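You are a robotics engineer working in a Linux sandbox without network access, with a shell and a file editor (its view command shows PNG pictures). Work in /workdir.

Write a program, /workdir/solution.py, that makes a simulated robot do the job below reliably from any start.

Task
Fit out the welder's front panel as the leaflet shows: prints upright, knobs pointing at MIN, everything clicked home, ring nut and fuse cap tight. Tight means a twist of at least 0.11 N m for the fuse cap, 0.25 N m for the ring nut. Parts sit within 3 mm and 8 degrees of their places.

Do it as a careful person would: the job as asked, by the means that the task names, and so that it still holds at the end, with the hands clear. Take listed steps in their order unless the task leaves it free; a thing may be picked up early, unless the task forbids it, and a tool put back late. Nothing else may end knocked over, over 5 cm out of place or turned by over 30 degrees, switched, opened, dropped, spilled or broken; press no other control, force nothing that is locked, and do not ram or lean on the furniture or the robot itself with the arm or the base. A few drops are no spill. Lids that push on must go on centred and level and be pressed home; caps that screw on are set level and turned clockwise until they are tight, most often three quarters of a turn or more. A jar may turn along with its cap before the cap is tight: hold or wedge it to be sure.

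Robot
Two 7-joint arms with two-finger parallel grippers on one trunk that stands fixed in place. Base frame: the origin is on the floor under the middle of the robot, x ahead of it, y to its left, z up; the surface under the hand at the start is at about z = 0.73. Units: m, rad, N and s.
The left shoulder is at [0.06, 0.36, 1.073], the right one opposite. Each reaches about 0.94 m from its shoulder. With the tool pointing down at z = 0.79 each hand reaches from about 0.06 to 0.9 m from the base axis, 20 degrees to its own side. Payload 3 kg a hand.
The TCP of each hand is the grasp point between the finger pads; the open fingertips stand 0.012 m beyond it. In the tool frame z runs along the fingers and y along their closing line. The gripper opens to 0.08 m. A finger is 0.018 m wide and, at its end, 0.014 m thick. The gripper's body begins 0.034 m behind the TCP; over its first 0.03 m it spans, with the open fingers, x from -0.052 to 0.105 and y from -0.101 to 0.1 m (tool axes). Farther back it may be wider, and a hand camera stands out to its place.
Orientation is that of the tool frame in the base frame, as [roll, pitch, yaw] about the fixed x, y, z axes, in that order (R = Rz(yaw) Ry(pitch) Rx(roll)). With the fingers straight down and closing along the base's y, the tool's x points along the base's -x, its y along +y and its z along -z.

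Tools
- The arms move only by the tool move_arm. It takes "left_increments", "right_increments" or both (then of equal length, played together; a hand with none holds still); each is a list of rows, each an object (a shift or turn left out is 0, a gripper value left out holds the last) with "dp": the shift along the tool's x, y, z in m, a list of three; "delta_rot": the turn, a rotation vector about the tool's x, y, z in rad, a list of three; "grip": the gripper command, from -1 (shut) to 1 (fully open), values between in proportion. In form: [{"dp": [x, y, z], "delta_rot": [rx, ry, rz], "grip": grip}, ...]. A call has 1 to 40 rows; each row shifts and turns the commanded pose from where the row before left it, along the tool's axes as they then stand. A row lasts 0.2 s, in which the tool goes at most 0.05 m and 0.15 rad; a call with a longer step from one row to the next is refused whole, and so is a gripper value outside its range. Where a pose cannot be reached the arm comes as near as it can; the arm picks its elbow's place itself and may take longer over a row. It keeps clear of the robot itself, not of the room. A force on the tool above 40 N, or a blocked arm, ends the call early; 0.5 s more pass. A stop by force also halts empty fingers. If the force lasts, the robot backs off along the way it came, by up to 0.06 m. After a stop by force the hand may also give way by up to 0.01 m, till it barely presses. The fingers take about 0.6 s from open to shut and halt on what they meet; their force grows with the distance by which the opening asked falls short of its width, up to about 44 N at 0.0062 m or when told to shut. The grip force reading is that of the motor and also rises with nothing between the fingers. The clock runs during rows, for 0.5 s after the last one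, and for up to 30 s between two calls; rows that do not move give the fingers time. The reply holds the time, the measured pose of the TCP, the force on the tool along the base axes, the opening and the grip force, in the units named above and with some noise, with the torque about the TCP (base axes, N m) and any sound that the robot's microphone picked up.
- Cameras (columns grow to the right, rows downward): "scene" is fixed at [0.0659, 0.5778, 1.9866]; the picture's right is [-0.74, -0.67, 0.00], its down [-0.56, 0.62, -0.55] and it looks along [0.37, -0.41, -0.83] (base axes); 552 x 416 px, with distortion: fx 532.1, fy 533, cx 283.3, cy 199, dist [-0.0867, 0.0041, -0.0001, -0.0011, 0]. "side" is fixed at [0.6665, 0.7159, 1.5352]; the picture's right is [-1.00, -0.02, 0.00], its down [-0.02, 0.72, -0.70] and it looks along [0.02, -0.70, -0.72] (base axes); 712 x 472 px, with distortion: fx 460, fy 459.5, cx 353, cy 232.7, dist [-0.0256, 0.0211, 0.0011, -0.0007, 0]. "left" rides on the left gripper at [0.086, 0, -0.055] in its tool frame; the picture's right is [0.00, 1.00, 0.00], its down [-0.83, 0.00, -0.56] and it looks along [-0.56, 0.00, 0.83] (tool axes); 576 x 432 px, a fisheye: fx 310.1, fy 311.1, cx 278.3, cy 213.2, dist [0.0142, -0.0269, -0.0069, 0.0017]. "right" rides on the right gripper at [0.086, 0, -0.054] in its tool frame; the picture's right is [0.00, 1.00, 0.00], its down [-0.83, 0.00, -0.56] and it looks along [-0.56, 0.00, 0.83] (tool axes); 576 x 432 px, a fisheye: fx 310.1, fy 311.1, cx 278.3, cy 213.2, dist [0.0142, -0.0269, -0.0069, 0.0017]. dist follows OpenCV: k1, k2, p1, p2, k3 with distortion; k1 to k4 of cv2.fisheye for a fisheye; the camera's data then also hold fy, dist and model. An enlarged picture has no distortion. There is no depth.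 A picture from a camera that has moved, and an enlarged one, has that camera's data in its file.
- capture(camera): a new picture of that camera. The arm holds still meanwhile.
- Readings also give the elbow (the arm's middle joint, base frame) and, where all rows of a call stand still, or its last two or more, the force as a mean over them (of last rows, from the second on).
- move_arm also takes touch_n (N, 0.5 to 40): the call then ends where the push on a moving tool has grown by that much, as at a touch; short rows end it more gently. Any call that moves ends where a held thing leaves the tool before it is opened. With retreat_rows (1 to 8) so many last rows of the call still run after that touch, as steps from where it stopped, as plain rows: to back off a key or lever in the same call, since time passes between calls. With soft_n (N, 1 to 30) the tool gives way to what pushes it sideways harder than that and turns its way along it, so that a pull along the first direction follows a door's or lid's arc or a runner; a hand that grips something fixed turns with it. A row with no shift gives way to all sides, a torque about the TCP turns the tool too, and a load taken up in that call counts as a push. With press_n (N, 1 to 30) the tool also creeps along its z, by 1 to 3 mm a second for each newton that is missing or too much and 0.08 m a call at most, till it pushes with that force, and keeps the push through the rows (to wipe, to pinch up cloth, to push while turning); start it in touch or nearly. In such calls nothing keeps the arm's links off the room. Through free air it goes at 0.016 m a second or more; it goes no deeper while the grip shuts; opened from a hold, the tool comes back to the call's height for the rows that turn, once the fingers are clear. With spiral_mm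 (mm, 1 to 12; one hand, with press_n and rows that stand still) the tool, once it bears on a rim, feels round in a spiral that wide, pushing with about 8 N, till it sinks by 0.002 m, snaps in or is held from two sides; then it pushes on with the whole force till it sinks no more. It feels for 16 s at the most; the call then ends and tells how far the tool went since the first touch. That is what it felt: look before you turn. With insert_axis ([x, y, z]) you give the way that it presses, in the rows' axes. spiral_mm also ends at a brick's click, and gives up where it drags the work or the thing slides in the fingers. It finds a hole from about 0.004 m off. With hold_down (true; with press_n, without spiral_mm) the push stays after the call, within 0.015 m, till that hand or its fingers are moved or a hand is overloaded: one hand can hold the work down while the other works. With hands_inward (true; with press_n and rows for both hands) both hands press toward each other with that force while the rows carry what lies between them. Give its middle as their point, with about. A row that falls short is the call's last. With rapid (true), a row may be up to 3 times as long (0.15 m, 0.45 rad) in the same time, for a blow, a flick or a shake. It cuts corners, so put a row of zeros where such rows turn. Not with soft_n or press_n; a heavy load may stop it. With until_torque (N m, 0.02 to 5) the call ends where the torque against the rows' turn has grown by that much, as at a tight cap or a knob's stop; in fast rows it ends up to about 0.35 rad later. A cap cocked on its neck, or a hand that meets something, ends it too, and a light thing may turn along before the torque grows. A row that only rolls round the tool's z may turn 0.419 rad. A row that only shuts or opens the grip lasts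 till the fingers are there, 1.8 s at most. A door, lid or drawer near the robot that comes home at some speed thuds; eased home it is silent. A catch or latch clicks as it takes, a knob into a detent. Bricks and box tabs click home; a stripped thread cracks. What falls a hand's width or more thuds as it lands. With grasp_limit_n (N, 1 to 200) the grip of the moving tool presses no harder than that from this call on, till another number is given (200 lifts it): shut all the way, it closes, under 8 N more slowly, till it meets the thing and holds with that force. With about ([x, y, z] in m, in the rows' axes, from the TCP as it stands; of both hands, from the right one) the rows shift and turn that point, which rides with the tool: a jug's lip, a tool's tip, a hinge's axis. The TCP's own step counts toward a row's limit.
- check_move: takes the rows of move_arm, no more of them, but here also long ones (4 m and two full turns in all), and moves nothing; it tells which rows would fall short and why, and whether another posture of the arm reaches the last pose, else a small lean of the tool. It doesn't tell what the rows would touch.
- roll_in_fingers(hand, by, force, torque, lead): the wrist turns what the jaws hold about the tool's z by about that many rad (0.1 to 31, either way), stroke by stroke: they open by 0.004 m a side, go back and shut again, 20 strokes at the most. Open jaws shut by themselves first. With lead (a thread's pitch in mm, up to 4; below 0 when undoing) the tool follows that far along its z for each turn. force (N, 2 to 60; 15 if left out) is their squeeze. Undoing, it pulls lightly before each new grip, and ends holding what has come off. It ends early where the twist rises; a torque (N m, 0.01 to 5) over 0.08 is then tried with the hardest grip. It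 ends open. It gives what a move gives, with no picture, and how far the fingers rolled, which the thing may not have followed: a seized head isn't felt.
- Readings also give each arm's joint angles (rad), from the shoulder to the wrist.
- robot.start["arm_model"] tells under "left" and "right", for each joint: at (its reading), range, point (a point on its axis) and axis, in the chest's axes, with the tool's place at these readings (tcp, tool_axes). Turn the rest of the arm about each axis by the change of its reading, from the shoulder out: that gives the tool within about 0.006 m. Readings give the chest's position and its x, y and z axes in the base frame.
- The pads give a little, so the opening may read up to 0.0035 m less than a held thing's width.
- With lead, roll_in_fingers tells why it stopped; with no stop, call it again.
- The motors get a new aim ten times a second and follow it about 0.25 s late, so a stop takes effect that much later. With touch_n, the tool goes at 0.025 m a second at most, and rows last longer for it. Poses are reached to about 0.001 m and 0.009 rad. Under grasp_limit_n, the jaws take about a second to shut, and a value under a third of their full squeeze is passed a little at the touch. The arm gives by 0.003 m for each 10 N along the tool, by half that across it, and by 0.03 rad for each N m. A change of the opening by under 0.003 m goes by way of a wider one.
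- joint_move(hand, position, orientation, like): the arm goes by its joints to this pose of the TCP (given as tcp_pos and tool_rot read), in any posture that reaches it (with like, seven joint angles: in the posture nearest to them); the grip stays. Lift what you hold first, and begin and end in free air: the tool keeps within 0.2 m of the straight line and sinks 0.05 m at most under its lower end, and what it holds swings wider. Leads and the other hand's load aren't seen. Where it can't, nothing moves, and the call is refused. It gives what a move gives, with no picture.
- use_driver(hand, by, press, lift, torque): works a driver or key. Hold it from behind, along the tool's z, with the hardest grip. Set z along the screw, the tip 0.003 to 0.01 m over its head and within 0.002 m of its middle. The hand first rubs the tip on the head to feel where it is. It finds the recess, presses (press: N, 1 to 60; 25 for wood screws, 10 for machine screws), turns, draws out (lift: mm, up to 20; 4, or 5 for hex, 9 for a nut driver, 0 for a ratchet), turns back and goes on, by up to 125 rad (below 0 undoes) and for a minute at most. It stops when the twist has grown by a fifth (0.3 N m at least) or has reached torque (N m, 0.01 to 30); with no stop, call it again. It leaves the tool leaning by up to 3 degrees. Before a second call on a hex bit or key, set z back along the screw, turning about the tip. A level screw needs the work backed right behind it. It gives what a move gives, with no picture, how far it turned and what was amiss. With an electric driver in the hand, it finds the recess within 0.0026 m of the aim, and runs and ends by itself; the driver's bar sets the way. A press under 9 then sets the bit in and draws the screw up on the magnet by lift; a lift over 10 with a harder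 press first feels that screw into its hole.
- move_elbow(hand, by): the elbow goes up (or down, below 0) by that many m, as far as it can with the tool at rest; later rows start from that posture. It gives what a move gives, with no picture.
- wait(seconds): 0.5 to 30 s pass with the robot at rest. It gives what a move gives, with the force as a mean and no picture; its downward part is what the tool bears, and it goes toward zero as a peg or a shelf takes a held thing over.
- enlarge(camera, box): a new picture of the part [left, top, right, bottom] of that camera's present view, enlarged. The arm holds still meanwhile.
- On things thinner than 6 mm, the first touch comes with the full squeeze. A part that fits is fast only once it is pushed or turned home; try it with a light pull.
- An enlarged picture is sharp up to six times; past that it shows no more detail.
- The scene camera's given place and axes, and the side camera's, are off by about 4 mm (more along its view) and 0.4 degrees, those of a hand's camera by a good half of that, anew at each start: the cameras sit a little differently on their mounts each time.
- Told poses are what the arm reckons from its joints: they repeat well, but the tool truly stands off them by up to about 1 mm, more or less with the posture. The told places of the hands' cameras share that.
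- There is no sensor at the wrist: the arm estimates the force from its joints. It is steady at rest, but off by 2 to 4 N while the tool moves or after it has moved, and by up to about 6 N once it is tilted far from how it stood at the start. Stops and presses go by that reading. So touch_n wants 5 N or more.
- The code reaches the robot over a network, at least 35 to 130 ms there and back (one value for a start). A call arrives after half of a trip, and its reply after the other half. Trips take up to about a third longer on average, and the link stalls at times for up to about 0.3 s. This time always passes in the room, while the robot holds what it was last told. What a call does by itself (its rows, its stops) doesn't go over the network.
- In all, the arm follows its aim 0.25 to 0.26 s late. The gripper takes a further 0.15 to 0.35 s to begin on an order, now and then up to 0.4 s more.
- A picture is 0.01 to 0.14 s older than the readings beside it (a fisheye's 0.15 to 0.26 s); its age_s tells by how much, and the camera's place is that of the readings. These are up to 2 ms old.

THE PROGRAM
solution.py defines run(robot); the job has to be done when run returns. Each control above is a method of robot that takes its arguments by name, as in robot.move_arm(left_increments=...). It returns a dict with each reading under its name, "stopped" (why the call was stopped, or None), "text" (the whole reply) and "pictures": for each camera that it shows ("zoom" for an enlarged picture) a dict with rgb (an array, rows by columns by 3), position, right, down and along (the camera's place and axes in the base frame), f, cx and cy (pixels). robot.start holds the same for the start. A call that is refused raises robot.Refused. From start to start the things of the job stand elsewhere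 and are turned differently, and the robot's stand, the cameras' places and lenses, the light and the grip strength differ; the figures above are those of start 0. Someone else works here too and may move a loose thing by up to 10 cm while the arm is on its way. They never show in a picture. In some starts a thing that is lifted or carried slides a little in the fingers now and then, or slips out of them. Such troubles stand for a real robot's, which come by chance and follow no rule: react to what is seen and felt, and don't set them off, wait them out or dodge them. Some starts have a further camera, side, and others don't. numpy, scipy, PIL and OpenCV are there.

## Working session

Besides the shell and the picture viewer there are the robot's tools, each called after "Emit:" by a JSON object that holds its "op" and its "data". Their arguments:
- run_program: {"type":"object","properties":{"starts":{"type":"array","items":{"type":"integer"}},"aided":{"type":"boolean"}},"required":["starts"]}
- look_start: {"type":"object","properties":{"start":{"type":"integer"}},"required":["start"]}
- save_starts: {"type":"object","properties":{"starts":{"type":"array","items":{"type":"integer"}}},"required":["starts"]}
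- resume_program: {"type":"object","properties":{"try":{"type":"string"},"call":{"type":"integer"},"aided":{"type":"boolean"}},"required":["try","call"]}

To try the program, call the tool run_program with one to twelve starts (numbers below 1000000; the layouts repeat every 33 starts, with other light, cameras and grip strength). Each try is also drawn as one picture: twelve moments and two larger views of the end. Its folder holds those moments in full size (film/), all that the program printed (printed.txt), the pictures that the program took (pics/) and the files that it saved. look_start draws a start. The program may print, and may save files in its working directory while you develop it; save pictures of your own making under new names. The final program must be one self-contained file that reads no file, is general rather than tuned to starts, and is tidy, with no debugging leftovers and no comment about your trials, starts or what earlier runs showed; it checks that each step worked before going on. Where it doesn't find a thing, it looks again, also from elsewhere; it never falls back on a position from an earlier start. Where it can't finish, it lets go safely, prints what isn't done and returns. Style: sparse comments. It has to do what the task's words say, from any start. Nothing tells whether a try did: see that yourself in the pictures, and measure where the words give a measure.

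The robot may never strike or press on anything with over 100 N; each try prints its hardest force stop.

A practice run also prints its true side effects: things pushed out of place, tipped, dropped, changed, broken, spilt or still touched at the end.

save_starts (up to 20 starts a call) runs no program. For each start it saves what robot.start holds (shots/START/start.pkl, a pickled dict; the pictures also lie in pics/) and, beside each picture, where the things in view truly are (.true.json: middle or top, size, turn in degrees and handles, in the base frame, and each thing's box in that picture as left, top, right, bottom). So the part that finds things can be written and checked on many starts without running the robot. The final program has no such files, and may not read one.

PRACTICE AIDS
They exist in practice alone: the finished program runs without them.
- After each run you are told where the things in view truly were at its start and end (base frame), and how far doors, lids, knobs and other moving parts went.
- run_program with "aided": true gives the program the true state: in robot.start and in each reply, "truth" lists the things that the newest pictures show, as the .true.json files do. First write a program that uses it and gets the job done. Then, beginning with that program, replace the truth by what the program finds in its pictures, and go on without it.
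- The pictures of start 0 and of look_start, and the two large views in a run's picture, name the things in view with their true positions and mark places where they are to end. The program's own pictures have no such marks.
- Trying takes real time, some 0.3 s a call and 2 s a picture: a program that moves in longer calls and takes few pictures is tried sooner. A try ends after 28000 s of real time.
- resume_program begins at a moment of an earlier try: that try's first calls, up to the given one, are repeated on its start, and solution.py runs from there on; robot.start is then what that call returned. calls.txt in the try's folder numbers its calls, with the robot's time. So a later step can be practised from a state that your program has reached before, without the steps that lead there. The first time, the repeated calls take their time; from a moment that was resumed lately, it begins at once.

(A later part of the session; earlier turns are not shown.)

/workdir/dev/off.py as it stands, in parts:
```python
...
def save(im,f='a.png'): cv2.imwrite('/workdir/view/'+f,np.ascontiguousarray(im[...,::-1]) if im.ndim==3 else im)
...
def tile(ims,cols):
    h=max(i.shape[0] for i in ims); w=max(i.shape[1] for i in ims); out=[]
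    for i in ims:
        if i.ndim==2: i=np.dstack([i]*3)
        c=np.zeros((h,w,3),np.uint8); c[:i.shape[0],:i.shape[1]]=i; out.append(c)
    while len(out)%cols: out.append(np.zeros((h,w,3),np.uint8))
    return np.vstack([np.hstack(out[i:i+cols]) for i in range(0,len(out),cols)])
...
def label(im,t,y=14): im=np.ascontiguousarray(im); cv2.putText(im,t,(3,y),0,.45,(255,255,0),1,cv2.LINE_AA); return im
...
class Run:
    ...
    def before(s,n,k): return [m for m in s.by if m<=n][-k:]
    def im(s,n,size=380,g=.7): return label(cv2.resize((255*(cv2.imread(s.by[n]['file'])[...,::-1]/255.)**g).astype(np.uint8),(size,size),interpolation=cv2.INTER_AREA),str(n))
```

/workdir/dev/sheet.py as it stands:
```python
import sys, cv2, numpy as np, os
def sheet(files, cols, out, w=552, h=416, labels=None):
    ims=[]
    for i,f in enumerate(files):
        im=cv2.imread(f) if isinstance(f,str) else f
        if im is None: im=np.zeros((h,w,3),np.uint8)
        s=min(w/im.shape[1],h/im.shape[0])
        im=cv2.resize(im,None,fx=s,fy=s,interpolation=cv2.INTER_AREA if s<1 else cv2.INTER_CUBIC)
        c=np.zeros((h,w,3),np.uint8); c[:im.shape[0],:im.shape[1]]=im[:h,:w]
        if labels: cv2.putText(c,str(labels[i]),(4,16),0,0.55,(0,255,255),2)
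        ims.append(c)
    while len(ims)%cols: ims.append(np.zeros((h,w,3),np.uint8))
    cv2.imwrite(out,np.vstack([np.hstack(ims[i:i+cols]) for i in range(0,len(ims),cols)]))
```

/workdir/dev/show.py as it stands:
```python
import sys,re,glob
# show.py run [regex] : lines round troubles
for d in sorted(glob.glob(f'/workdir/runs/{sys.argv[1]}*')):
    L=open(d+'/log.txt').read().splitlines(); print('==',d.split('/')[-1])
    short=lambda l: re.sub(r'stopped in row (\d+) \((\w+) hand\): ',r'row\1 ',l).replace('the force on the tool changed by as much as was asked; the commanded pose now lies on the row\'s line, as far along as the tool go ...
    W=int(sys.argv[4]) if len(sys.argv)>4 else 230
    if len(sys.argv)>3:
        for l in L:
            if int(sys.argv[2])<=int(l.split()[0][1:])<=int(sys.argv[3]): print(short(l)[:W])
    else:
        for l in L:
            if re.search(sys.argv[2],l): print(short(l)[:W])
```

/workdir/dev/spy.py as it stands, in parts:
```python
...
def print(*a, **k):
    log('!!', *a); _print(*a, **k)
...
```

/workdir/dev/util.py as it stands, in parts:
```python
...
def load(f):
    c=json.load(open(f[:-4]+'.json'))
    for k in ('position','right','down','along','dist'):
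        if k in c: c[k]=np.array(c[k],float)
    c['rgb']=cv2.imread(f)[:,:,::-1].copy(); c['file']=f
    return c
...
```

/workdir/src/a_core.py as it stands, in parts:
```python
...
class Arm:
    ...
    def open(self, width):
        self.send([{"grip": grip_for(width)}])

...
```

```bash
cd /workdir; python3 dev/show.py 032_start302 264 300 200 | head -30; python3 dev/show.py 032_start302 425 480 200 | head -30;  python3 dev/show.py 032_start316 331 345 200;  python3 dev/show.py 032_start325 292 310 220; python3 dev/show.py 032_start300 352 366 220; sed -n 278,300p runs/032_start302/calls.txt | tr '\n' ';'
```

```text
== 032_start302
#266 in hand fuse cap [[0.5522 -0.4738 -0.0004], tilt, 1, yaw, -96]
#270 insert None [-0.3309 0.4025 0.3782]  21.8 [-2.7, -2.8, 11.3] 
#274 roll 12.01 None None [0.6042 -0.2738 0.7959]
#275 roll 6.789 the twist at the wrist rose to the torque asked for None [0.604 -0.2737 0.7956]
#278 turn fuse cap 4 -86
#285   . joint_move right [-1.13, 1.31, 1.47, 2.18, -1.42, 1.35, -3.64]
#287   . joint_move right [-1.13, 1.31, 1.47, 2.18, -1.42, 1.35, -3.64]
#289   . joint_move right [-1.13, 1.31, 1.47, 2.18, -1.42, 1.35, -3.64]
#291   . joint_move right [-1.13, 1.31, 1.47, 2.18, -1.42, 1.35, -3.64]
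#294   . joint_move right [-1.14, 1.39, 1.5, 2.18, -1.48, 1.42, -3.64]
#296   . joint_move right [-1.14, 1.39, 1.5, 2.18, -1.48, 1.42, -3.64]
#298   . joint_move right [-1.14, 1.37, 1.49, 2.18, -1.46, 1.4, -3.64]
#300   . joint_move right [-1.14, 1.37, 1.49, 2.18, -1.46, 1.4, -3.64]
== 032_start302
#426   . joint_move right [-1.13, 1.4, 1.44, 2.16, -1.51, 1.37, -3.64]
#428   . joint_move right [-1.13, 1.4, 1.44, 2.16, -1.51, 1.37, -3.64]
#429 !! the fuse cap cannot be carried there
#430   . move_arm None row11 touch [[0.585, -0.259, 0.79]]
#432 !! the fuse cap went on with the fuse cap askew
#434   . joint_move right [-1.2, 1.36, 1.64, 2.21, -1.37, 1.51, -3.64]
#436   . joint_move right [-1.2, 1.35, 1.64, 2.21, -1.36, 1.5, -3.64]
#438   . joint_move right [-1.2, 1.35, 1.64, 2.21, -1.36, 1.5, -3.64]
#440   . joint_move right [-1.2, 1.35, 1.64, 2.21, -1.36, 1.5, -3.64]
#443   . joint_move right [-1.22, 1.32, 1.7, 2.22, -1.3, 1.53, -3.64]
#445   . joint_move right [-1.22, 1.32, 1.7, 2.22, -1.3, 1.53, -3.64]
#447   . joint_move right [-1.22, 1.32, 1.7, 2.22, -1.3, 1.53, -3.64]
#449   . joint_move right [-1.22, 1.32, 1.7, 2.22, -1.3, 1.53, -3.64]
#451   . joint_move right [-0.16, -0.44, 0.13, 2.18, 0.06, 1.4, -0.05]
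#460 search vom:56/95/w747 e1.3,-0.9 T82/81 amm:71/95/w1145 e-0.0,0.0 y0.1 gar:80/91/w912 e-0.1,0.5 y0.3 por:61/89/w663 e0.2,0.2 y-0.7 rel:43/81/w101 e0.2,-1.0 ovl:61/92/w189 e0.2,-1.1 inb:97/96/w1261
#462   . joint_move right [-0.17, -0.45, 0.13, 2.19, 0.06, 1.39, -0.05]
#468 inspect fuse cap right 3 [fuse cap:80/80/w671 FAR@0.575,0.007 T97/0, fuse cap:76/76/w648 FAR@0.575,0.006 T71/0, voltage knob:85/33/w611 e0.0,-0.3 T100/99]
#470   . joint_move right [-0.16, -0.45, 0.13, 2.19, 0.06, 1.39, -0.05]
#471 plan fuse cap right stage 15.8 pitch 85 at [0.0 8.0 4.0] w 22 open 34 rel 34 goal [0.4103 -0.14 0.7412] tilt 90
#473 last look 88/88/w505 FAR@0.575,0.007 T97/0 bare 0.00 there 0.92 alone [-0.645 -0.8612 0]
#478 grip 28.4 of 22.4 [-1.7, -2.7, 0.7]
#480   . move_arm thud row11 the held thing left the tool [[0.413, -0.137, 0.834]]
== 032_start316
#331 in hand fuse cap [[0.8138 -0.1906 0.2], tilt, 0, yaw, -96]
#335 insert None [0.9 0.1 2.5]  22.1 [-2.8, 1.1, 12.4] 
#339 roll 12.01 None None [0.6534 -0.2735 0.7961]
#340 roll 10.33 the twist at the wrist rose to the torque asked for None [0.6544 -0.274 0.7953]
#343 turn fuse cap 171 81
== 032_start325
#292 in hand fuse cap [[-2.2 -0.0 0.6], tilt, 0, yaw, -97]
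#296 insert None [0.7 -1.0 2.6]  21.9 [-4.3, 3.7, 12.4] 
#300 roll 0 the jaws are shut, and hold nothing None [0.6531 -0.1231 0.7975]
#301 roll 0 the jaws are shut, and hold nothing None [0.6531 -0.1231 0.7975]
#302 roll 0 the jaws are shut, and hold nothing None [0.6531 -0.1231 0.7975]
#303 roll 0 the jaws are shut, and hold nothing None [0.6531 -0.1231 0.7975]
#307 !! the fuse cap slipped out of the fingers
== 032_start300
#352 in hand fuse cap [[-0.0959 -0.3012 0.9], tilt, 0, yaw, -96]
#356 insert None [1.1 -0.5 1.8]  22.1 [-3.7, -2.2, 12] 
#360 roll 12.01 None None [0.6041 -0.1737 0.7951]
#361 roll 6.144 the twist at the wrist rose to the torque asked for None [0.6041 -0.1735 0.7934]
#364 turn fuse cap 16 -75
278 592.7 s enlarge;279 596.5 s move_arm;280 656.4 s roll_in_fingers;281 689.5 s roll_in_fingers;282 690.8 s move_arm;283 692.2 s move_arm;284 694.4 s move_arm;285 695.3 s joint_move;286 696.1 s move_arm;287 696.9 s joint_move;288 697.7 s move_arm;289 698.5 s joint_move;290 699.3 s move_arm;291 700.1 s joint_move;292 700.9 s move_arm;293 701.7 s move_arm;294 702.8 s joint_move;295 703.6 s move_arm;296 704.4 s joint_move;297 705.2 s move_arm;298 706.0 s joint_move;299 706.8 s move_arm;300 707.6 s joint_move;
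```

```bash
cd /workdir; for s in 300 302 304 307 310 313 316 319 322 325; do echo "== $s"; grep -E "DROP|AGAIN|WIDE|inspect fuse (l|r)|plan fuse (l|r)|!! .*fuse( [^c]|$)|mounted fuse$|grip [0-9]\." runs/032_start$s/log.txt | grep -v "not done: volt\|slipped" | sed "s/{'name': 'panel fuse', 'centre': //; s/'size': \[0.006, 0.006, 0.032\], //; s/, 'foot_top_z.*//; s/fuse://g" | cut -c1-150; done
```

```text
== 300
#82 inspect fuse right 3 [55/42/w217 e0.0,-0.3]
#97 plan fuse right final 0.1 pitch 0 at [0.0 0.0 35.5] w 6 open 18 rel 18 goal [0.6045 -0.1736 0.7579] tilt 0
#105 grip 5.4 of 5.5 [-0.2, -1.1, 0.2]
#110 DROP fuse [0.5989 -0.2229 0.8651]
#122 AGAIN [0.592, -0.272, 0.75], 'yaw': -105.0, 'tilt': 19
#130 inspect fuse right 3 [47/50/w188 e-1.2,4.8 T0/19]
#138 plan fuse right final 0.1 pitch 0 at [0.0 0.0 35.5] w 6 open 18 rel 18 goal [0.6045 -0.1736 0.7579] tilt 0
#146 grip 5.4 of 5.5 [-0.3, -0.3, 0]
#151 DROP fuse [0.6052 -0.1729 0.8399]
#164 AGAIN [0.6, -0.269, 0.757], 'yaw': -170.0, 'tilt': 90
#172 inspect fuse right 3 [103/103/w6451 e0.0,0.6 T90/90, 92/92/w2899 e0.1,0.6 T90/90]
#181 plan fuse right final 6.3 pitch 40 at [12.2 0.0 30.4] w 6 open 13 rel 10 goal [0.6045 -0.1736 0.7644] tilt 0
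#191 grip 5.1 of 6.0 [-2.1, -0.1, -0.4]
#197 DROP fuse [0.6134 -0.1815 0.836]
#211 AGAIN [0.602, -0.146, 0.773], 'yaw': 2.0, 'tilt': 90
#218 inspect fuse right 3 [101/101/w6236 e0.4,-0.3,z1.0 T90/90]
#227 plan fuse right final 5.9 pitch 40 at [12.2 0.0 30.4] w 6 open 13 rel 10 goal [0.6045 -0.1736 0.7644] tilt 0
#234 grip 5.1 of 6.0 [-0.5, 1.3, 1.7]
#239 DROP fuse [0.6128 -0.1758 0.8651]
#253 AGAIN [0.585, -0.123, 0.773], 'yaw': 71.0, 'tilt': 90
#260 inspect fuse right 3 [56/56/w1239 e5.3,-1.6,z1.7 T94/90]
#261 plan fuse right stage 35.2 pitch 94 at [0.2 10.0 15.4] w 32 open 39 rel 44 goal [0.3958 0.0706 0.735] tilt 94
#267 !! the fingers do not get to the fuse
#273 inspect fuse right 3 [85/85/w3762 e0.5,0.4 T88/90, 62/62/w385 e3.7,-0.4 T80/90]
#273 !! there is no way to take the fuse
#279 inspect fuse right 3 [81/81/w3297 e-0.1,0.8 T90/90]
#282 plan fuse left stage 36.4 pitch 90 at [0.0 10.0 15.9] w 33 open 40 rel 45 goal [0.3957 0.0711 0.7332] tilt 90
#301 inspect fuse left 3 [117/117/w9235 e1.3,-0.0 T90/90, 116/116/w9150 e1.4,0.0 T90/90, 116/116/w8785 e0.2,-0.2 T91/90]
#302 plan fuse left final 23.2 pitch 50 at [12.6 0.0 27.8] w 6 open 10 rel 10 goal [0.6052 -0.1737 0.7666] tilt 0
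#310 grip 5.1 of 6.0 [2.3, -0.4, 3.2]
#325 mounted fuse
== 302
#81 inspect fuse right 3 [60/44/w271 e0.4,-0.4]
#92 plan fuse right final 0.1 pitch 0 at [0.0 0.0 35.5] w 6 open 18 rel 18 goal [0.6044 -0.274 0.7576] tilt 0
#100 grip 5.4 of 5.5 [-0.9, -1, -1.4]
#105 DROP fuse [0.5989 -0.3008 0.8651]
#118 AGAIN [0.587, -0.333, 0.739], 'yaw': -56.0, 'tilt': 67
#124 inspect fuse right 3 [126/126/w11385 e0.6,0.3 T68/67, 123/123/w9823 e0.6,-0.1 T112/67, 118/118/w7198 e0.7,0.0 T68/67]
#133 plan fuse right stage 35.7 pitch 80 at [-1.0 9.8 17.7] w 8 open 15 rel 20 goal [0.426 -0.0309 0.7328] tilt 68
#141 grip 5.0 of 8.2 [0.4, -2, 3.7]
#146 DROP fuse [0.4133 -0.0262 0.8189]
#159 AGAIN [0.418, -0.041, 0.733], 'yaw': 79.0, 'tilt': 90
#165 inspect fuse right 3 [146/146/w17417 e-0.1,0.1 T91/90, 144/144/w15520 e0.1,0.1 T90/90, 66/66/w44 e-1.8,0.4 T99/90]
#176 plan fuse left stage 34.0 pitch 91 at [-0.0 10.0 15.9] w 7 open 19 rel 19 goal [0.4089 -0.0417 0.7335] tilt 91
#184 grip 4.7 of 6.8 [-0.2, 0.6, -0.9]
#189 DROP fuse [0.4119 -0.0254 0.8164]
#202 AGAIN [0.412, -0.025, 0.733], 'yaw': -9.0, 'tilt': 90
#210 inspect fuse right 3 [103/103/w6541 e0.0,0.0 T90/90, 103/103/w6351 e0.0,-0.1 T89/90, 102/102/w6227 e0.0,0.2 T91/90]
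#221 plan fuse left final 1.3 pitch 40 at [12.2 0.0 30.4] w 6 open 18 rel 18 goal [0.6033 -0.273 0.7641] tilt 0
#223 !! the fuse has moved
#231 inspect fuse right 3 [116/116/w9075 e0.1,0.4 T90/90, 116/116/w8960 e0.1,0.4 T90/90, 116/116/w8918 e0.1,0.3 T90/90]
#242 plan fuse left final 1.3 pitch 40 at [12.2 0.0 30.4] w 6 open 18 rel 18 goal [0.6033 -0.273 0.7641] tilt 0
#244 !! the fuse has moved
== 304
#81 inspect fuse right 3 [52/39/w177 e0.7,-0.8]
#92 plan fuse right final 0.1 pitch 0 at [0.0 0.0 35.5] w 6 open 18 rel 18 goal [0.6547 -0.2746 0.7578] tilt 0
#100 grip 5.4 of 5.5 [-3, 1, -0.6]
#105 DROP fuse [0.6364 -0.3232 0.8653]
#116 AGAIN [0.662, -0.366, 0.733], 'yaw': 135.0, 'tilt': 90
#124 inspect fuse right 3 [137/137/w14514 e0.0,-1.1,z1.2 T90/90, 137/137/w14514 e0.0,-1.1,z1.2 T89/90, 52/52/w12 e-7.1,-8.0,z1.2 T90/90]
#133 plan fuse right stage 41.4 pitch 90 at [3.6 10.0 19.4] w 27 open 34 rel 39 goal [0.4385 -0.0112 0.7332] tilt 90
#140 grip 5.1 of 27.1 [-1.7, 0.5, 0.4]
#142 !! the fingers missed the fuse
#149 inspect fuse right 3 [121/121/w10336 e0.7,-1.6,z1.3 T90/90, 121/121/w10291 e0.7,-1.7,z1.2 T90/90]
#158 plan fuse right stage 38.3 pitch 90 at [-0.0 10.0 11.0] w 6 open 13 rel 18 goal [0.4499 -0.016 0.733] tilt 90
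#167 grip 5.1 of 6.2 [-1.1, -0.7, -0.6]
#172 DROP fuse [0.6532 -0.344 0.8653]
#183 AGAIN [0.687, -0.361, 0.733], 'yaw': 77.0, 'tilt': 90
#190 inspect fuse right 3 [126/126/w11436 e-0.5,-1.0 T92/90, 125/125/w11076 e-0.4,-1.0 T88/90, 124/124/w10558 e0.4,-1.1 T89/90]
#199 plan fuse right stage 38.3 pitch 92 at [-0.0 10.0 15.6] w 32 open 36 rel 44 goal [0.466 0.0006 0.7343] tilt 92
#212 DROP fuse [0.6395 -0.2889 0.865]
#224 AGAIN [0.666, -0.32, 0.741], 'yaw': 91.0, 'tilt': 90
#231 inspect fuse right 3 [33/33/w305 e-2.0,-4.5,z-2.5 T90/90, 32/32/w269 e0.9,-4.4,z-2.6 T90/90]
#239 !! there is no way to take the fuse
== 307
#83 inspect fuse right 3 [45/31/w103 e-0.1,0.0]
#99 plan fuse right final 0.1 pitch 0 at [0.0 0.0 35.5] w 6 open 18 rel 18 goal [0.6051 -0.2242 0.7574] tilt 0
#107 grip 5.6 of 5.5 [-0.7, 1.6, 1.8]
#112 DROP fuse [0.6048 -0.2241 0.8654]
#125 AGAIN [0.584, -0.242, 0.773], 'yaw': 14.0, 'tilt': 90
#132 inspect fuse right 3 [71/71/w2315 e0.9,0.5 T88/90, 70/70/w2079 e0.8,0.8 T91/90]
#139 plan fuse right final 5.2 pitch 40 at [12.2 0.0 30.4] w 6 open 18 rel 10 goal [0.6051 -0.2242 0.7639] tilt 0
#148 grip 5.3 of 6.0 [-1.1, 3, 2.6]
#154 DROP fuse [0.6147 -0.2321 0.8355]
#166 AGAIN [0.602, -0.298, 0.733], 'yaw': -91.0, 'tilt': 90
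#174 inspect fuse right 3 [84/84/w3687 e0.0,-0.4 T90/90, 84/84/w3547 e0.2,-0.5 T90/90]
#182 !! there is no way to take the fuse
#190 inspect fuse right 3 [84/84/w3654 e0.1,-0.4 T90/90, 82/82/w3245 e-0.0,-0.4 T90/90]
#198 !! there is no way to take the fuse
== 310
#94 inspect fuse right 2 [64/51/w352 e-0.1,-0.2]
#106 plan fuse right final 0.1 pitch 0 at [0.0 0.0 35.5] w 6 open 18 rel 18 goal [0.6045 -0.0743 0.7576] tilt 0
#113 grip 5.5 of 5.5 [1.6, 0.3, 0.7]
#118 DROP fuse [0.6055 -0.0744 0.8405]
#133 AGAIN [0.607, -0.101, 0.786], 'yaw': -88.0, 'tilt': 0
#142 inspect fuse right 3 []
#159 inspect fuse right 3 []
#168 inspect fuse right 3 []
#220 inspect fuse right 3 [32/32/w281 FAR@0.629,-0.109 T25/0]
#232 plan fuse right final 0.1 pitch 40 at [12.2 0.0 30.4] w 6 open 18 rel 18 goal [0.6045 -0.0743 0.7641] tilt 0
#243 grip 0.0 of 6.0 [0.4, -0.3, -0.1]
#245 !! the fingers missed the fuse
#252 inspect fuse right 3 [55/55/w1759 e0.0,-0.9,z5.1]
#270 plan fuse right final 0.1 pitch 0 at [0.0 0.0 35.5] w 6 open 18 rel 18 goal [0.6045 -0.0743 0.7576] tilt 0
#277 grip 4.6 of 5.5 [0.9, -0.9, 0.7]
#281 DROP fuse [0.6061 -0.0887 0.8652]
#295 AGAIN [0.607, -0.098, 0.786], 'yaw': -86.0, 'tilt': 0
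#303 inspect fuse right 3 []
#320 inspect fuse right 3 []
#354 inspect fuse left 3 [34/34/w326 FAR@0.695,0.179 T76/0]
#361 plan fuse left final 2.0 pitch 50 at [12.6 0.0 27.8] w 6 open 13 rel 18 goal [0.6048 -0.0742 0.7665] tilt 0
#363 !! the fuse has moved
== 313
#87 inspect fuse right 3 [59/48/w279 e0.4,0.5]
#96 plan fuse right final 0.1 pitch 0 at [0.0 0.0 35.5] w 6 open 18 rel 18 goal [0.6043 -0.1736 0.7576] tilt 0
#104 grip 5.6 of 5.5 [0.9, 0.9, -0.5]
#108 DROP fuse [0.5687 -0.3008 0.8656]
#120 AGAIN [0.563, -0.326, 0.75], 'yaw': -88.0, 'tilt': 0
#128 inspect fuse right 3 [63/49/w326 e-0.4,0.6]
#137 plan fuse right final 0.1 pitch 0 at [0.0 0.0 35.5] w 6 open 18 rel 18 goal [0.6043 -0.1736 0.7576] tilt 0
#145 grip 5.6 of 5.5 [0, 0.5, -0.3]
#150 DROP fuse [0.5768 -0.2746 0.8649]
#164 AGAIN [0.561, -0.327, 0.75], 'yaw': 16.0, 'tilt': 0
#173 inspect fuse right 3 [53/48/w229 e0.6,0.8]
#184 plan fuse right final 0.1 pitch 0 at [0.0 0.0 35.5] w 6 open 18 rel 18 goal [0.6043 -0.1736 0.7576] tilt 0
#193 grip 5.0 of 5.5 [0.5, 0.7, -1.1]
#198 DROP fuse [0.5821 -0.25 0.865]
#212 AGAIN [0.572, -0.288, 0.77], 'yaw': 8.0, 'tilt': 0
#221 inspect fuse right 3 [109/109/w11422 e0.4,0.7, 38/38/w5 e-4.1,8.2,z-8.3 T54/0, 34/34/w2 e-6.2,12.1,z-9.8 T110/0]
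#230 plan fuse right final 0.1 pitch 0 at [0.0 0.0 35.5] w 6 open 18 rel 18 goal [0.6043 -0.1736 0.7576] tilt 0
#239 grip 5.6 of 5.5 [1, 0.3, -0.5]
#244 DROP fuse [0.5884 -0.2303 0.8651]
#257 AGAIN [0.573, -0.287, 0.77], 'yaw': 8.0, 'tilt': 0
#265 inspect fuse right 3 [111/111/w11924 e-0.1,0.5]
#266 plan fuse right final 0.1 pitch 0 at [0.0 0.0 35.5] w 6 open 18 rel 18 goal [0.6043 -0.1736 0.7576] tilt 0
#274 grip 5.6 of 5.5 [0.5, 0.5, 0.6]
#289 mounted fuse
== 316
#81 inspect fuse right 3 [52/44/w204 e0.8,-0.0]
#90 plan fuse right final 0.1 pitch 0 at [0.0 0.0 35.5] w 6 open 18 rel 18 goal [0.6545 -0.2741 0.7579] tilt 0
#99 grip 5.2 of 5.5 [-1.5, 0.8, -0.6]
#103 DROP fuse [0.661 -0.4383 0.8658]
#114 AGAIN [0.661, -0.465, 0.75], 'yaw': -81.0, 'tilt': 0
#122 inspect fuse right 3 [41/41/w121 e1.3,-0.9]
#130 plan fuse right final 0.1 pitch 0 at [0.0 0.0 35.5] w 6 open 18 rel 18 goal [0.6545 -0.2741 0.7579] tilt 0
#139 grip 5.2 of 5.5 [-0.9, -0.3, -1.2]
#143 DROP fuse [0.6616 -0.4375 0.8653]
#153 AGAIN [0.663, -0.466, 0.75], 'yaw': -71.0, 'tilt': 0
#161 inspect fuse right 3 [51/41/w185 e0.5,-0.1]
#170 plan fuse right final 0.1 pitch 0 at [0.0 0.0 35.5] w 6 open 18 rel 18 goal [0.6545 -0.2741 0.7579] tilt 0
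#177 grip 5.5 of 5.5 [-0.3, 0.4, 0.1]
#182 DROP fuse [0.661 -0.4108 0.8646]
#194 AGAIN [0.663, -0.466, 0.75], 'yaw': -70.0, 'tilt': 0
#202 inspect fuse right 3 [53/44/w216 e0.2,0.0]
#210 plan fuse right final 0.1 pitch 0 at [0.0 0.0 35.5] w 6 open 18 rel 18 goal [0.6545 -0.2741 0.7579] tilt 0
#218 grip 5.5 of 5.5 [0, 0.9, -0.1]
#222 DROP fuse [0.6627 -0.4661 0.866]
#235 AGAIN [0.656, -0.467, 0.764], 'yaw': -72.0, 'tilt': 30
#243 inspect fuse right 3 [85/85/w3771 e0.8,-0.2 T30/30, 38/38/w14 e-2.3,5.1,z-4.4 T49/30]
#244 plan fuse right final 0.0 pitch 40 at [12.2 0.0 30.4] w 6 open 18 rel 18 goal [0.6545 -0.2741 0.7645] tilt 0
#252 grip 5.2 of 6.0 [0.3, -0.2, -0.2]
#266 mounted fuse
== 319
#83 inspect fuse right 3 [49/40/w162 e0.5,-1.0]
#93 plan fuse right final 0.1 pitch 0 at [0.0 0.0 35.5] w 6 open 18 rel 18 goal [0.7043 -0.1746 0.7577] tilt 0
#101 grip 5.3 of 5.5 [-0.4, -1.9, 0.1]
#106 DROP fuse [0.707 -0.2 0.8644]
#119 AGAIN [0.693, -0.249, 0.733], 'yaw': 63.0, 'tilt': 90
#128 inspect fuse right 3 [72/72/w2407 e1.1,-1.1,z1.5 T92/90, 66/66/w1329 e1.0,-1.0 T87/90, 63/63/w989 e0.8,-1.0,z1.8 T87/90]
#138 plan fuse right stage 50.7 pitch 92 at [-3.4 10.1 19.4] w 26 open 30 rel 38 goal [0.4617 -0.0109 0.7339] tilt 92
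#146 grip 5.3 of 25.9 [0.4, -1.3, 0.9]
#148 !! the fingers missed the fuse
#157 inspect fuse right 3 [77/77/w2911 e0.1,-1.1 T90/90, 77/77/w2796 e0.1,-1.3 T90/90]
#166 !! there is no way to take the fuse
== 322
#79 inspect fuse right 2 [75/60/w571 e0.1,1.0]
#88 plan fuse right final 0.1 pitch 0 at [0.0 0.0 35.5] w 6 open 18 rel 18 goal [0.7038 -0.2733 0.7575] tilt 0
#97 grip 5.5 of 5.5 [1, -0.6, -0.7]
#102 DROP fuse [0.6954 -0.3219 0.865]
#113 AGAIN [0.689, -0.356, 0.77], 'yaw': -74.0, 'tilt': 0
#119 inspect fuse right 3 [81/81/w4980 e0.5,0.8, 34/34/w10 e17.6,4.8,z-1.2 T90/0]
#126 plan fuse right final 0.1 pitch 0 at [0.0 0.0 35.5] w 6 open 18 rel 18 goal [0.7038 -0.2733 0.7575] tilt 0
#134 grip 5.3 of 5.5 [0.3, -0.8, -1.3]
#139 DROP fuse [0.6968 -0.3149 0.8642]
#151 AGAIN [0.69, -0.356, 0.77], 'yaw': -74.0, 'tilt': 0
#158 inspect fuse right 3 [98/98/w8447 e0.4,-0.0]
#165 plan fuse right final 0.1 pitch 0 at [0.0 0.0 35.5] w 6 open 18 rel 18 goal [0.7038 -0.2733 0.7575] tilt 0
#171 grip 5.3 of 5.5 [0.1, 0.2, 0]
#176 DROP fuse [0.704 -0.2731 0.8398]
#186 AGAIN [0.699, -0.296, 0.786], 'yaw': -95.0, 'tilt': 0
#192 inspect fuse right 3 []
#205 inspect fuse right 3 [35/35/w345 FAR@0.769,-0.301 T90/0]
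#211 !! there is no way to take the fuse
#217 inspect fuse right 3 [50/50/w877 FAR@0.760,-0.301 T90/0, 34/34/w80 FAR@0.761,-0.301 T90/0]
#223 !! there is no way to take the fuse
== 325
#85 inspect fuse right 2 [72/56/w486 e-0.3,0.0]
#96 plan fuse right final 0.1 pitch 0 at [0.0 0.0 35.5] w 6 open 18 rel 18 goal [0.654 -0.1241 0.7574] tilt 0
#103 grip 5.4 of 5.5 [0.2, -0.7, -3.5]
#108 DROP fuse [0.655 -0.1771 0.8649]
#121 AGAIN [0.658, -0.202, 0.733], 'yaw': -6.0, 'tilt': 90
#129 inspect fuse right 3 [141/141/w15735 e-0.8,-0.1 T90/90, 140/140/w15466 e-0.8,-0.1 T90/90, 140/140/w15061 e-0.8,-0.2 T90/90]
#139 plan fuse right stage 37.6 pitch 90 at [-1.1 9.9 21.0] w 8 open 15 rel 20 goal [0.425 -0.0706 0.733] tilt 90
#141 !! the fuse has moved
#149 inspect fuse right 3 []
#165 inspect fuse right 3 [137/137/w14608 e-0.5,-0.7 T90/90, 137/137/w14268 e-0.5,-0.7 T90/90, 135/135/w13301 e-0.6,-0.8 T90/90]
#174 plan fuse right stage 35.5 pitch 90 at [-0.2 10.0 16.0] w 9 open 16 rel 21 goal [0.4437 -0.065 0.7331] tilt 90
#183 grip 5.1 of 9.2 [-0.2, -2.1, -1.8]
#188 DROP fuse [0.5422 -0.123 0.8656]
#201 AGAIN [0.571, -0.127, 0.733], 'yaw': -11.0, 'tilt': 90
#210 inspect fuse right 3 [128/128/w12050 e-1.0,-0.0 T90/90, 128/128/w11846 e-0.9,-0.0 T91/90, 127/127/w11562 e-1.0,-0.1 T90/90]
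#218 !! there is no way to take the fuse
```

```bash
cd /workdir; echo nut; for r in runs/029_* runs/030_*; do grep -A3 "in hand ring nut" $r/log.txt | grep -E "insert" | awk '{printf "%s:%s ", $3, $6}'; done; echo; echo conn; for r in runs/029_* runs/030_*; do grep -A3 "in hand torch" $r/log.txt | grep -E "insert" | awk '{printf "%s:%s ", $3, $6}'; done; echo; echo cap; for r in runs/029_* runs/030_* runs/032_*; do grep -A3 "in hand fuse cap" $r/log.txt | grep -E "insert" | awk '{printf "%s:%s ", $3, $6}'; done; echo; echo cap spiral;  for r in runs/023_* runs/025_* runs/027_*; do grep -A3 "in hand fuse cap" $r/log.txt | grep -E "insert" | awk '{printf "%s:%s ", $3, $6}'; done
python3 - <<'E'
import pickle,numpy as np
from scipy.spatial.transform import Rotation as R
for run,a,b in (('032_start302',272,285),('032_start300',358,372),('032_start316',298,308)):
    d=pickle.load(open(f'/workdir/runs/{run}/data.pkl','rb')); print(run)
    for n,l,r,e,p in d['joints']:
        if a<=n<=b: print(n,np.round(r,2),np.round(p[2],4),np.round(p[3],2))
E
```

```text
nut
None:2.1] None:5.6] None:0.7807] None:0.5494] None:0.1688] None:0.6683] None:0.774] None:1.6] None:0.7432] None:0.0971] None:0.5631] None:0.1729] None:1.3] None:0.8036] None:0.8848] None:1.4] None:0.9528] None:6.6] None:0.6078] None:0.976] 
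conn
None:0.6319] None:0.5383] None:0.3762] None:-0.326] None:19.0] 3:1.278] None:1.1] None:-0.526] None:0.8807] None:0.5286] None:-0.1029] None:0.1631] None:-0.0271] None:-0.7255] None:1.07] None:-0.1] None:2.2] None:-0.5472] None:1.1] None:-0.2605] None:1.045] 
cap
None:1.138] None:-0.5193] None:-0.6506] None:-0.8312] None:-1.5] None:-0.826] None:-0.5086] None:0.0432] None:0.4971] None:-0.3369] None:-0.8271] None:-2.1] None:0.2036] None:1.5] None:0.0707] None:0.0528] None:-1.006] None:-0.7] None:-0.424] None:1.8] None:2.7] None:0.3782] None:-0.2966] None:0.0275] None:0.8275] None:5.9] None:1.5] None:-1.6] None:-1.5] None:-0.2332] None:-0.0996] None:2.5] None:-0.3996] None:-2.1] None:-0.1915] None:0.5831] None:2.6] None:2.9] 
cap spiral
[-0.2:None [-0.179:None [0.6577:None [0.9:None [0.3585:None [0.0:None [0.1199:None [0.415:None [0.3551:None [0.0385:None [0.2745:None [0.5135:None 3:0.6] 3:-0.5234] 3:-0.1429] 3:-1.08] 3:-0.1471] 3:-2.0] 3:-0.2134] 3:0.9132] 3:-0.8] 3:-1.098] 3:-1.8] 3:-1.9] 3:-0.5899] 3:-0.2379] 3:0.1034] 3:0.4901] 3:-0.7872] 3:-0.8] 3:0.183] 3:-1.6] 032_start302
272 [ 0.05  0.5   0.09  2.2  -0.11  0.45 -0.19] [ 0.6048 -0.2741  0.7934] [-3.14 -0.   -2.72]
273 [ 0.05  0.49  0.09  2.2  -0.1   0.45 -0.18] [ 0.6045 -0.2743  0.7972] [-3.14  0.01 -2.73]
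274 [ 0.6   0.54 -0.4   2.18  0.43  0.5   2.02] [ 0.6042 -0.2738  0.7959] [-3.14  0.01  0.98]
275 [-0.12  0.51  0.25  2.2  -0.28  0.46 -0.92] [ 0.604  -0.2737  0.7956] [-3.14  0.   -1.87]
276 [-0.12  0.51  0.25  2.2  -0.28  0.46 -0.92] [ 0.6039 -0.2737  0.7956] [-3.14  0.   -1.87]
277 [-0.16  0.4   0.3   2.22 -0.23  0.54 -0.96] [ 0.6034 -0.2739  0.8404] [-3.14  0.   -1.87]
279 [ 0.04  0.5   0.11  2.2  -0.12  0.45 -0.18] [ 0.6048 -0.2745  0.7941] [ 3.14  0.   -2.72]
280 [-0.46  0.6   0.58  2.17 -0.65  0.56 -2.39] [ 0.6038 -0.2734  0.7956] [ 3.13 -0.   -0.15]
281 [-0.66  0.68  0.78  2.15 -0.85  0.65 -3.49] [ 0.6045 -0.2727  0.8023] [3.13 0.01 1.08]
282 [-0.66  0.68  0.78  2.15 -0.85  0.65 -3.49] [ 0.6045 -0.2727  0.8023] [3.13 0.01 1.08]
283 [-0.69  0.64  0.83  2.16 -0.81  0.68 -3.52] [ 0.604  -0.2735  0.8227] [3.13 0.01 1.08]
284 [-1.14  1.36  1.49  2.18 -1.46  1.4  -3.64] [ 0.5813 -0.256   0.8646] [3.13 0.02 1.52]
285 [-1.13  1.31  1.47  2.18 -1.42  1.35 -3.64] [ 0.5814 -0.2558  0.865 ] [3.13 0.01 1.52]
032_start300
358 [ 0.41  0.55 -0.07  2.11  0.08  0.48 -1.03] [ 0.6034 -0.1734  0.7924] [-3.14  0.   -1.84]
359 [ 0.41  0.54 -0.08  2.11  0.08  0.49 -1.02] [ 0.6044 -0.1742  0.7965] [-3.14  0.   -1.85]
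360 [ 0.67  0.57 -0.32  2.1   0.36  0.52  1.36] [ 0.6041 -0.1737  0.7951] [ 3.14 -0.01  1.86]
361 [ 0.52  0.55 -0.18  2.11  0.2   0.49  0.96] [ 0.6041 -0.1735  0.7934] [ 3.14 -0.    2.37]
362 [ 0.52  0.55 -0.18  2.11  0.2   0.49  0.96] [ 0.6041 -0.1735  0.7934] [ 3.14 -0.    2.37]
363 [ 0.54  0.45 -0.2   2.13  0.17  0.57  0.98] [ 0.6035 -0.174   0.8386] [ 3.14 -0.    2.37]
365 [ 0.12  0.55  0.19  2.1  -0.2   0.51 -0.83] [ 0.6044 -0.1731  0.7953] [ 3.14  0.   -1.85]
366 [-0.4   0.7   0.71  2.06 -0.77  0.66 -3.04] [ 0.6036 -0.1742  0.798 ] [3.14 0.   0.73]
367 [-0.46  0.73  0.78  2.06 -0.83  0.7  -3.34] [ 0.6045 -0.1737  0.8049] [3.14 0.   1.08]
368 [-0.46  0.73  0.78  2.06 -0.83  0.7  -3.34] [ 0.6045 -0.1737  0.8049] [3.14 0.   1.08]
369 [-0.49  0.69  0.83  2.07 -0.79  0.72 -3.37] [ 0.6044 -0.1736  0.8249] [3.14 0.   1.08]
370 [-0.29  0.44  0.82  2.25 -0.55  0.65 -2.36] [ 0.5169 -0.0801  0.8651] [ 3.14 -0.    0.15]
371 [ 0.42  0.58  0.45  2.22 -0.57  0.46 -0.5 ] [0.3802 0.0671 0.7768] [-3.14  0.   -1.31]
372 [ 0.46  0.63  0.41  2.2  -0.61  0.42 -0.45] [0.3794 0.0685 0.7541] [-3.14  0.   -1.33]
032_start316
298 [-0.09  0.61  0.22  2.01 -0.22  0.55 -1.12] [ 0.6543 -0.274   0.7958] [ 3.14  0.01 -1.74]
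299 [-0.11  0.51  0.25  2.03 -0.19  0.63 -1.14] [ 0.6538 -0.274   0.8406] [ 3.14  0.01 -1.74]
301 [ 0.1   0.6   0.04  2.01 -0.04  0.54 -0.25] [ 0.6546 -0.2745  0.7939] [ 3.14 -0.   -2.73]
302 [-0.39  0.68  0.54  1.98 -0.61  0.64 -2.44] [ 0.6542 -0.2738  0.7965] [ 3.13 -0.   -0.16]
303 [-0.56  0.75  0.72  1.97 -0.79  0.71 -3.38] [ 0.6536 -0.2741  0.8028] [3.13 0.   0.89]
304 [-0.56  0.75  0.72  1.97 -0.79  0.71 -3.38] [ 0.6536 -0.274   0.8028] [3.13 0.   0.89]
305 [-0.59  0.71  0.76  1.99 -0.76  0.74 -3.4 ] [ 0.6537 -0.2742  0.8232] [3.13 0.   0.89]
306 [-0.15  0.33  0.67  2.33 -0.39  0.58 -1.47] [ 0.5044 -0.0938  0.865 ] [ 3.14 -0.   -0.86]
307 [ 0.28  0.52  0.4   2.3  -0.52  0.4  -0.35] [ 0.4354 -0.0103  0.777 ] [-3.14  0.   -1.67]
308 [ 0.32  0.58  0.35  2.27 -0.56  0.36 -0.31] [ 0.4361 -0.0102  0.7533] [-3.14  0.   -1.68]
```

```bash
cd /workdir; export OMP_NUM_THREADS=1; cat > /tmp/v1.py <<'E'
exec(open('/workdir/dev/off.py').read())
ims=[]
for s,n in ((304,231),(307,174),(310,142),(319,157),(322,192),(325,210)):
    R=Run(f'032_start{s}')
    for k in R.before(n,3): ims.append(label(R.im(k,320),str(s),30))
save(tile(ims,6)[:, :])
E
python3 /tmp/v1.py; python3 -c "
import cv2; im=cv2.imread('/workdir/view/a.png'); print(im.shape); cv2.imwrite('/workdir/view/a.png',cv2.resize(im,None,fx=.8,fy=.8,interpolation=cv2.INTER_AREA))"
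```

```text
(960, 1920, 3)
```

View /workdir/view/a.png

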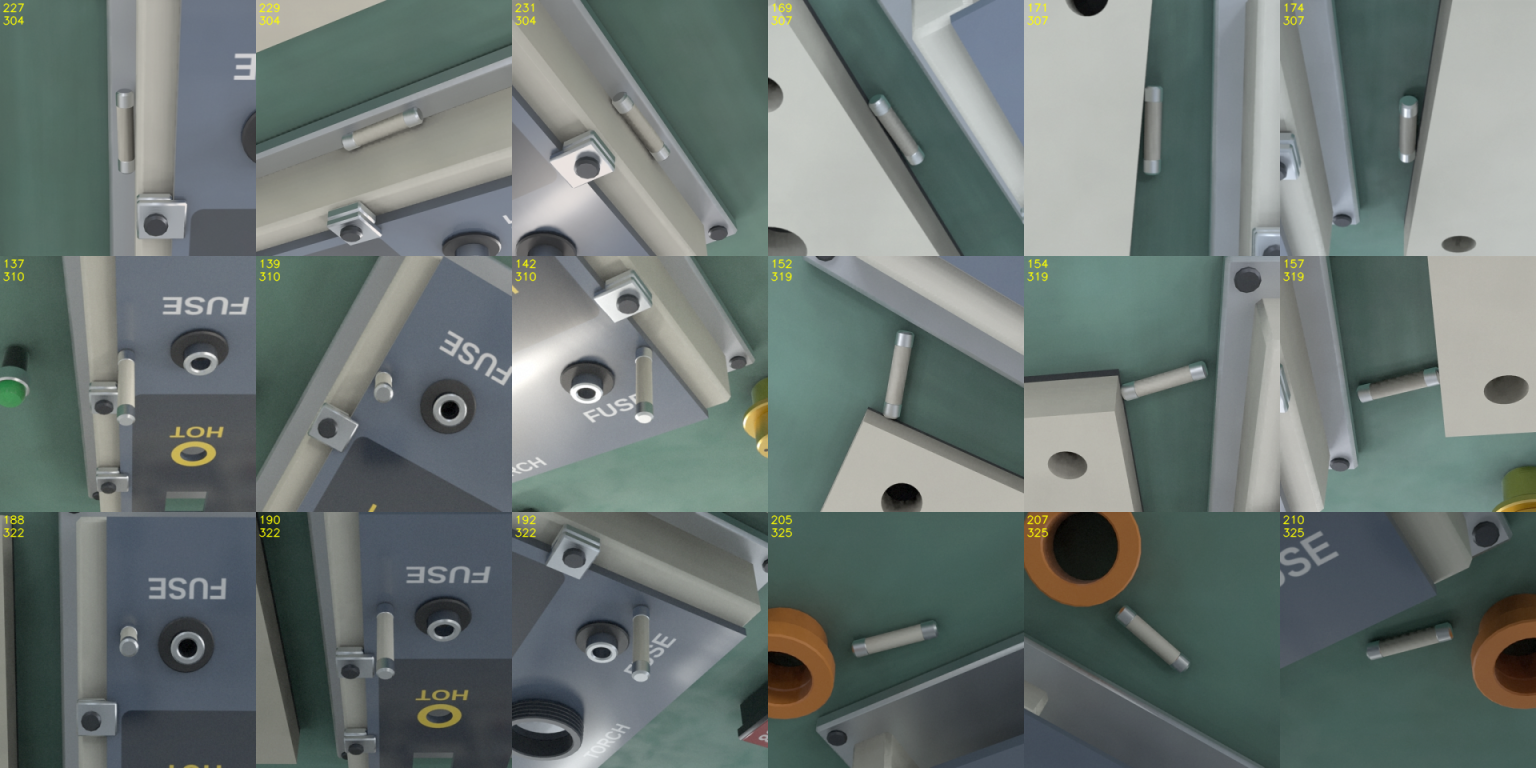

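```bash
cd /workdir; sed -n 1,60p src/f_plan.py; sed -n 150,251p src/c_bench.py
```

```text
# ---------------------------------------------------------------- room and reach

def box_surface(x, y, z, step):
    axes = [np.linspace(low, high, math.ceil((high - low) / step) + 1) for low, high in (x, y, z)]
    points = np.stack(np.meshgrid(*axes, indexing="ij"), -1)
    outer = np.ones(points.shape[:3], bool)
    outer[1:-1, 1:-1, 1:-1] = False
    return points[outer] * MM


# Boxes in the tool frame (mm); a finger's y counts from its pad.
FINGER_BOXES = [((-9, 9), (0, 14), (3, 12)), ((-9.5, 9.5), (0, 17), (-7, -2)), ((-10, 10), (3, 23), (-17, -12)),
                ((-11, 11), (3, 28), (-30, -22))]
BODY_BOXES = [((-31, 31), (-101, 101), (-100, -34)), ((-52, 115), (-18, 18), (-85, -45)),
              ((-50, 50), (-50, 50), (-260, -100))]
FINGER = np.vstack([box_surface(*box, 5) for box in FINGER_BOXES])
BODY = np.vstack([box_surface(*box, step) for box, step in zip(BODY_BOXES, (17, 17, 34))])
HAND_CORNERS = np.vstack([corners(*box) for box in FINGER_BOXES + BODY_BOXES]) * MM
JOINT_BALL = np.vstack([disc(0.14, 0, 12), disc(0.11, -0.045, 10), disc(0.05, -0.068, 5)])
PAD = corners((-9, 9), (0,), (-7, 12)) * MM
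# From tight to roomy: the fingers' gap beside the part, the margins round fingers and body, and the cost.
FITS = [(2 * MM, 0, 0, 10), (2 * MM, 0, 5 * MM, 4), (3.5 * MM, 2 * MM, 8 * MM, 1), (6 * MM, 6 * MM, 14 * MM, 0)]
UPPER_ARM, FOREARM = 0.327, 0.393
THREAD_SLACK = 6 * DEG


class Posture:
    """The arm at some tool poses, with its elbow at the highest."""

    def __init__(self, name, poses):
        along, up = poses[:, :3, 2], np.array([0, 0, 1])
        flange = poses[:, :3, 3] - 0.207 * along - SHOULDER[name]
        forearm, rolls = flange * (1, 1, 0), []
        for _ in range(3):
            radial = unit(forearm - along * (forearm * along).sum(-1, keepdims=True))
            rolls.append(np.arctan2(-(radial * poses[:, :3, 1]).sum(-1), -(radial * poses[:, :3, 0]).sum(-1)))
            wrist = flange - 0.088 * radial
            span, level = np.linalg.norm(wrist, axis=-1, keepdims=True), unit(wrist * (1, 1, 0))
            rise = np.arcsin(wrist[:, 2:] / span)
            slope = rise - corner_angle(FOREARM, span, UPPER_ARM)
            forearm = level * np.cos(slope) + up * np.sin(slope)
        rise += corner_angle(UPPER_ARM, span, FOREARM)
        self.wrist = SHOULDER[name] + wrist
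        self.elbow = SHOULDER[name] + UPPER_ARM * (level * np.cos(rise) + up * np.sin(rise))
        self.spare = UPPER_ARM + FOREARM - 0.006 - span[:, 0]
        self.unfolded = np.linalg.norm(wrist[:, :2], axis=-1) - 0.215
        self.bend = (along * (level * np.sin(slope) - up * np.cos(slope))).sum(-1)
        self.swivel = np.arctan2((along * np.cross(up, level)).sum(-1), self.bend)
        self.yaw = wrap(rolls[0] + SIDE[name] * 45 * DEG)
        self.roll = self.yaw + wrap(rolls[-1] - rolls[0])


def corner_angle(a, b, opposite):
    return np.arccos(np.clip((a * a + b * b - opposite * opposite) / (2 * a * b), -1, 1))


def strain(name, poses):
    """How awkward each tool pose is for the arm.

def mat_seen(views):
    """Cells of the bench where some view shows bare mat."""
    points = BENCH.points(TABLE_Z)
    best = np.zeros(BENCH.shape, np.float32)
    for view in views:
        values, seen = like(MAT, 0.14)(view, points)
        best = np.maximum(best, values * seen)
    return opened(best > 0.5, 10 * MM)


def mat_extent(mat):
    """The near, far, right and left limits of the mat; there may be walls beyond them."""
    broad = opened(mat, 40 * MM)
    rows, columns = np.nonzero(broad.sum(1) > 40)[0], np.nonzero(broad.sum(0) > 40)[0]
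    if not len(rows) or not len(columns):
        raise Trouble("the bench is not in view")
    (near, right, _), (far, left, _) = BENCH.at([(rows[0], columns[0]), (rows[-1], columns[-1])], 0)
    return near, far, right, left


def heights_of(parts):
    tops = np.zeros(BENCH.shape, np.float32)
    bodies = [apply(part.pose, body) for part in parts for body in part.shape.bodies]
    for body in sorted(bodies, key=lambda body: body[:, 2].max()):
        BENCH.fill(tops, body, body[:, 2].max())
    return tops


class Bench:
    """Heights of everything but the loose parts."""

    def __init__(self, views, panel):
        points = BENCH.points(TABLE_Z)
        mat = mat_seen(views)
        self.pose, self.taken = panel, np.zeros(BENCH.shape, bool)
        self.near, self.far, self.right, self.left = mat_extent(mat)
        self.inside = ((points[..., :2] > (self.near + 0.02, self.right + 0.015))
                       & (points[..., :2] < (self.far - 0.03, self.left - 0.015))).all(-1)
        local = np.abs(apply(inverse(panel), points)[..., :2]) / MM
        self.jig = (local < (158, 118)).all(-1)
        self.panel = (local < (135, 105)).all(-1)
        self.boards = self.find_boards(views, (local < (520, 260)).all(-1) & ~self.jig)
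        self.floor = np.full(BENCH.shape, TABLE_Z, np.float32)
        self.floor[self.jig] = TABLE_Z + 7 * MM
        self.floor[(local < (145, 103)).all(-1)] = PANEL_Z - 5 * MM
        self.floor[self.panel] = PANEL_Z
        self.floor[self.boards] = BOARD_Z
        for x, y, radius, height in PANEL_FITTINGS:
            BENCH.fill(self.floor, apply(panel, (disc(2 * radius, 0) + (x, y, 0)) * MM), PANEL_Z + height * MM)

        covered = ~mat & ~grown(self.jig | self.boards, 14 * MM)
        covered |= ~opened(~covered, 30 * MM) & ~grown(self.jig | self.boards, 60 * MM)
        self.foreign = ndimage.binary_opening(covered, np.ones((35, 35)))
        behind = self.foreign & (points[..., 0] > panel[0, 3] + 0.125)
        self.floor[self.foreign] = TABLE_Z + 50 * MM
        # A tent card rises steeply from its front edge.
        rise = np.cumsum(behind, 0) * BENCH.cell * 3.0
        self.floor[behind] = TABLE_Z + np.clip(rise, 0.01, 0.275)[behind]
        x, y, _ = np.moveaxis(points, -1, 0)
        self.floor[(x > self.far + 0.01) | (y < self.right - 0.005) | (y > self.left + 0.005)] = 2.0
        self.unfitted = self.floor

    def fix(self, parts):
        """Counts the mounted parts among the fixed things."""
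        tops = heights_of([part for part in parts if part.mounted])
        self.floor, self.taken = np.maximum(self.unfitted, tops), grown(tops > 0, 4 * MM)

    def height(self, points, heights=None):
        heights = self.floor if heights is None else heights
        cells = np.round(BENCH.cells(points)).astype(int)
        return heights[np.clip(cells[..., 0], 0, BENCH.shape[0] - 1), np.clip(cells[..., 1], 0, BENCH.shape[1] - 1)]

    def in_sight(self, points, eye):
        rays = eye - points
        rays /= np.linalg.norm(rays, axis=-1, keepdims=True)
        clear = np.ones(points.shape[:-1], bool)
        for distance in (0.004, 0.012, 0.022, 0.035, 0.08, 0.15):
            passing = points + rays * distance
            clear &= passing[..., 2] > self.height(passing) - 2 * MM
        return clear

    def find_boards(self, views, region):
        beige = blend(views, BENCH, BOARD_Z, like(BOARD, 0.07)) > 0.4
        labels, count = ndimage.label(opened(ndimage.binary_fill_holes(beige & region), 24 * MM))
        boards = np.zeros(BENCH.shape, np.uint8)
        for label in range(1, count + 1):
            cells = np.argwhere(labels == label)
            box = cv2.minAreaRect(cells.astype(np.float32))
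            if len(cells) * BENCH.cell ** 2 > 0.03 and max(box[1]) * BENCH.cell < 0.24:
                BENCH.fill(boards, BENCH.at(cv2.boxPoints(box), 0), 1)
        return boards > 0


def disc(diameter, z, count=20):
    angles = np.arange(count) * 2 * math.pi / count
    return np.column_stack([np.cos(angles) * diameter / 2, np.sin(angles) * diameter / 2, np.full(count, z)])


# What stands up from the panel: x, y, radius, height (mm).
PANEL_FITTINGS = [(32, -60, 20, 10), (104, -56, 11, 8), (-88, 4, 6, 14), (-18, 4, 6, 14),
                  (-141, 41, 10, 6), (141, 41, 10, 6), (-141, -26, 10, 6), (141, -26, 10, 6)]
```

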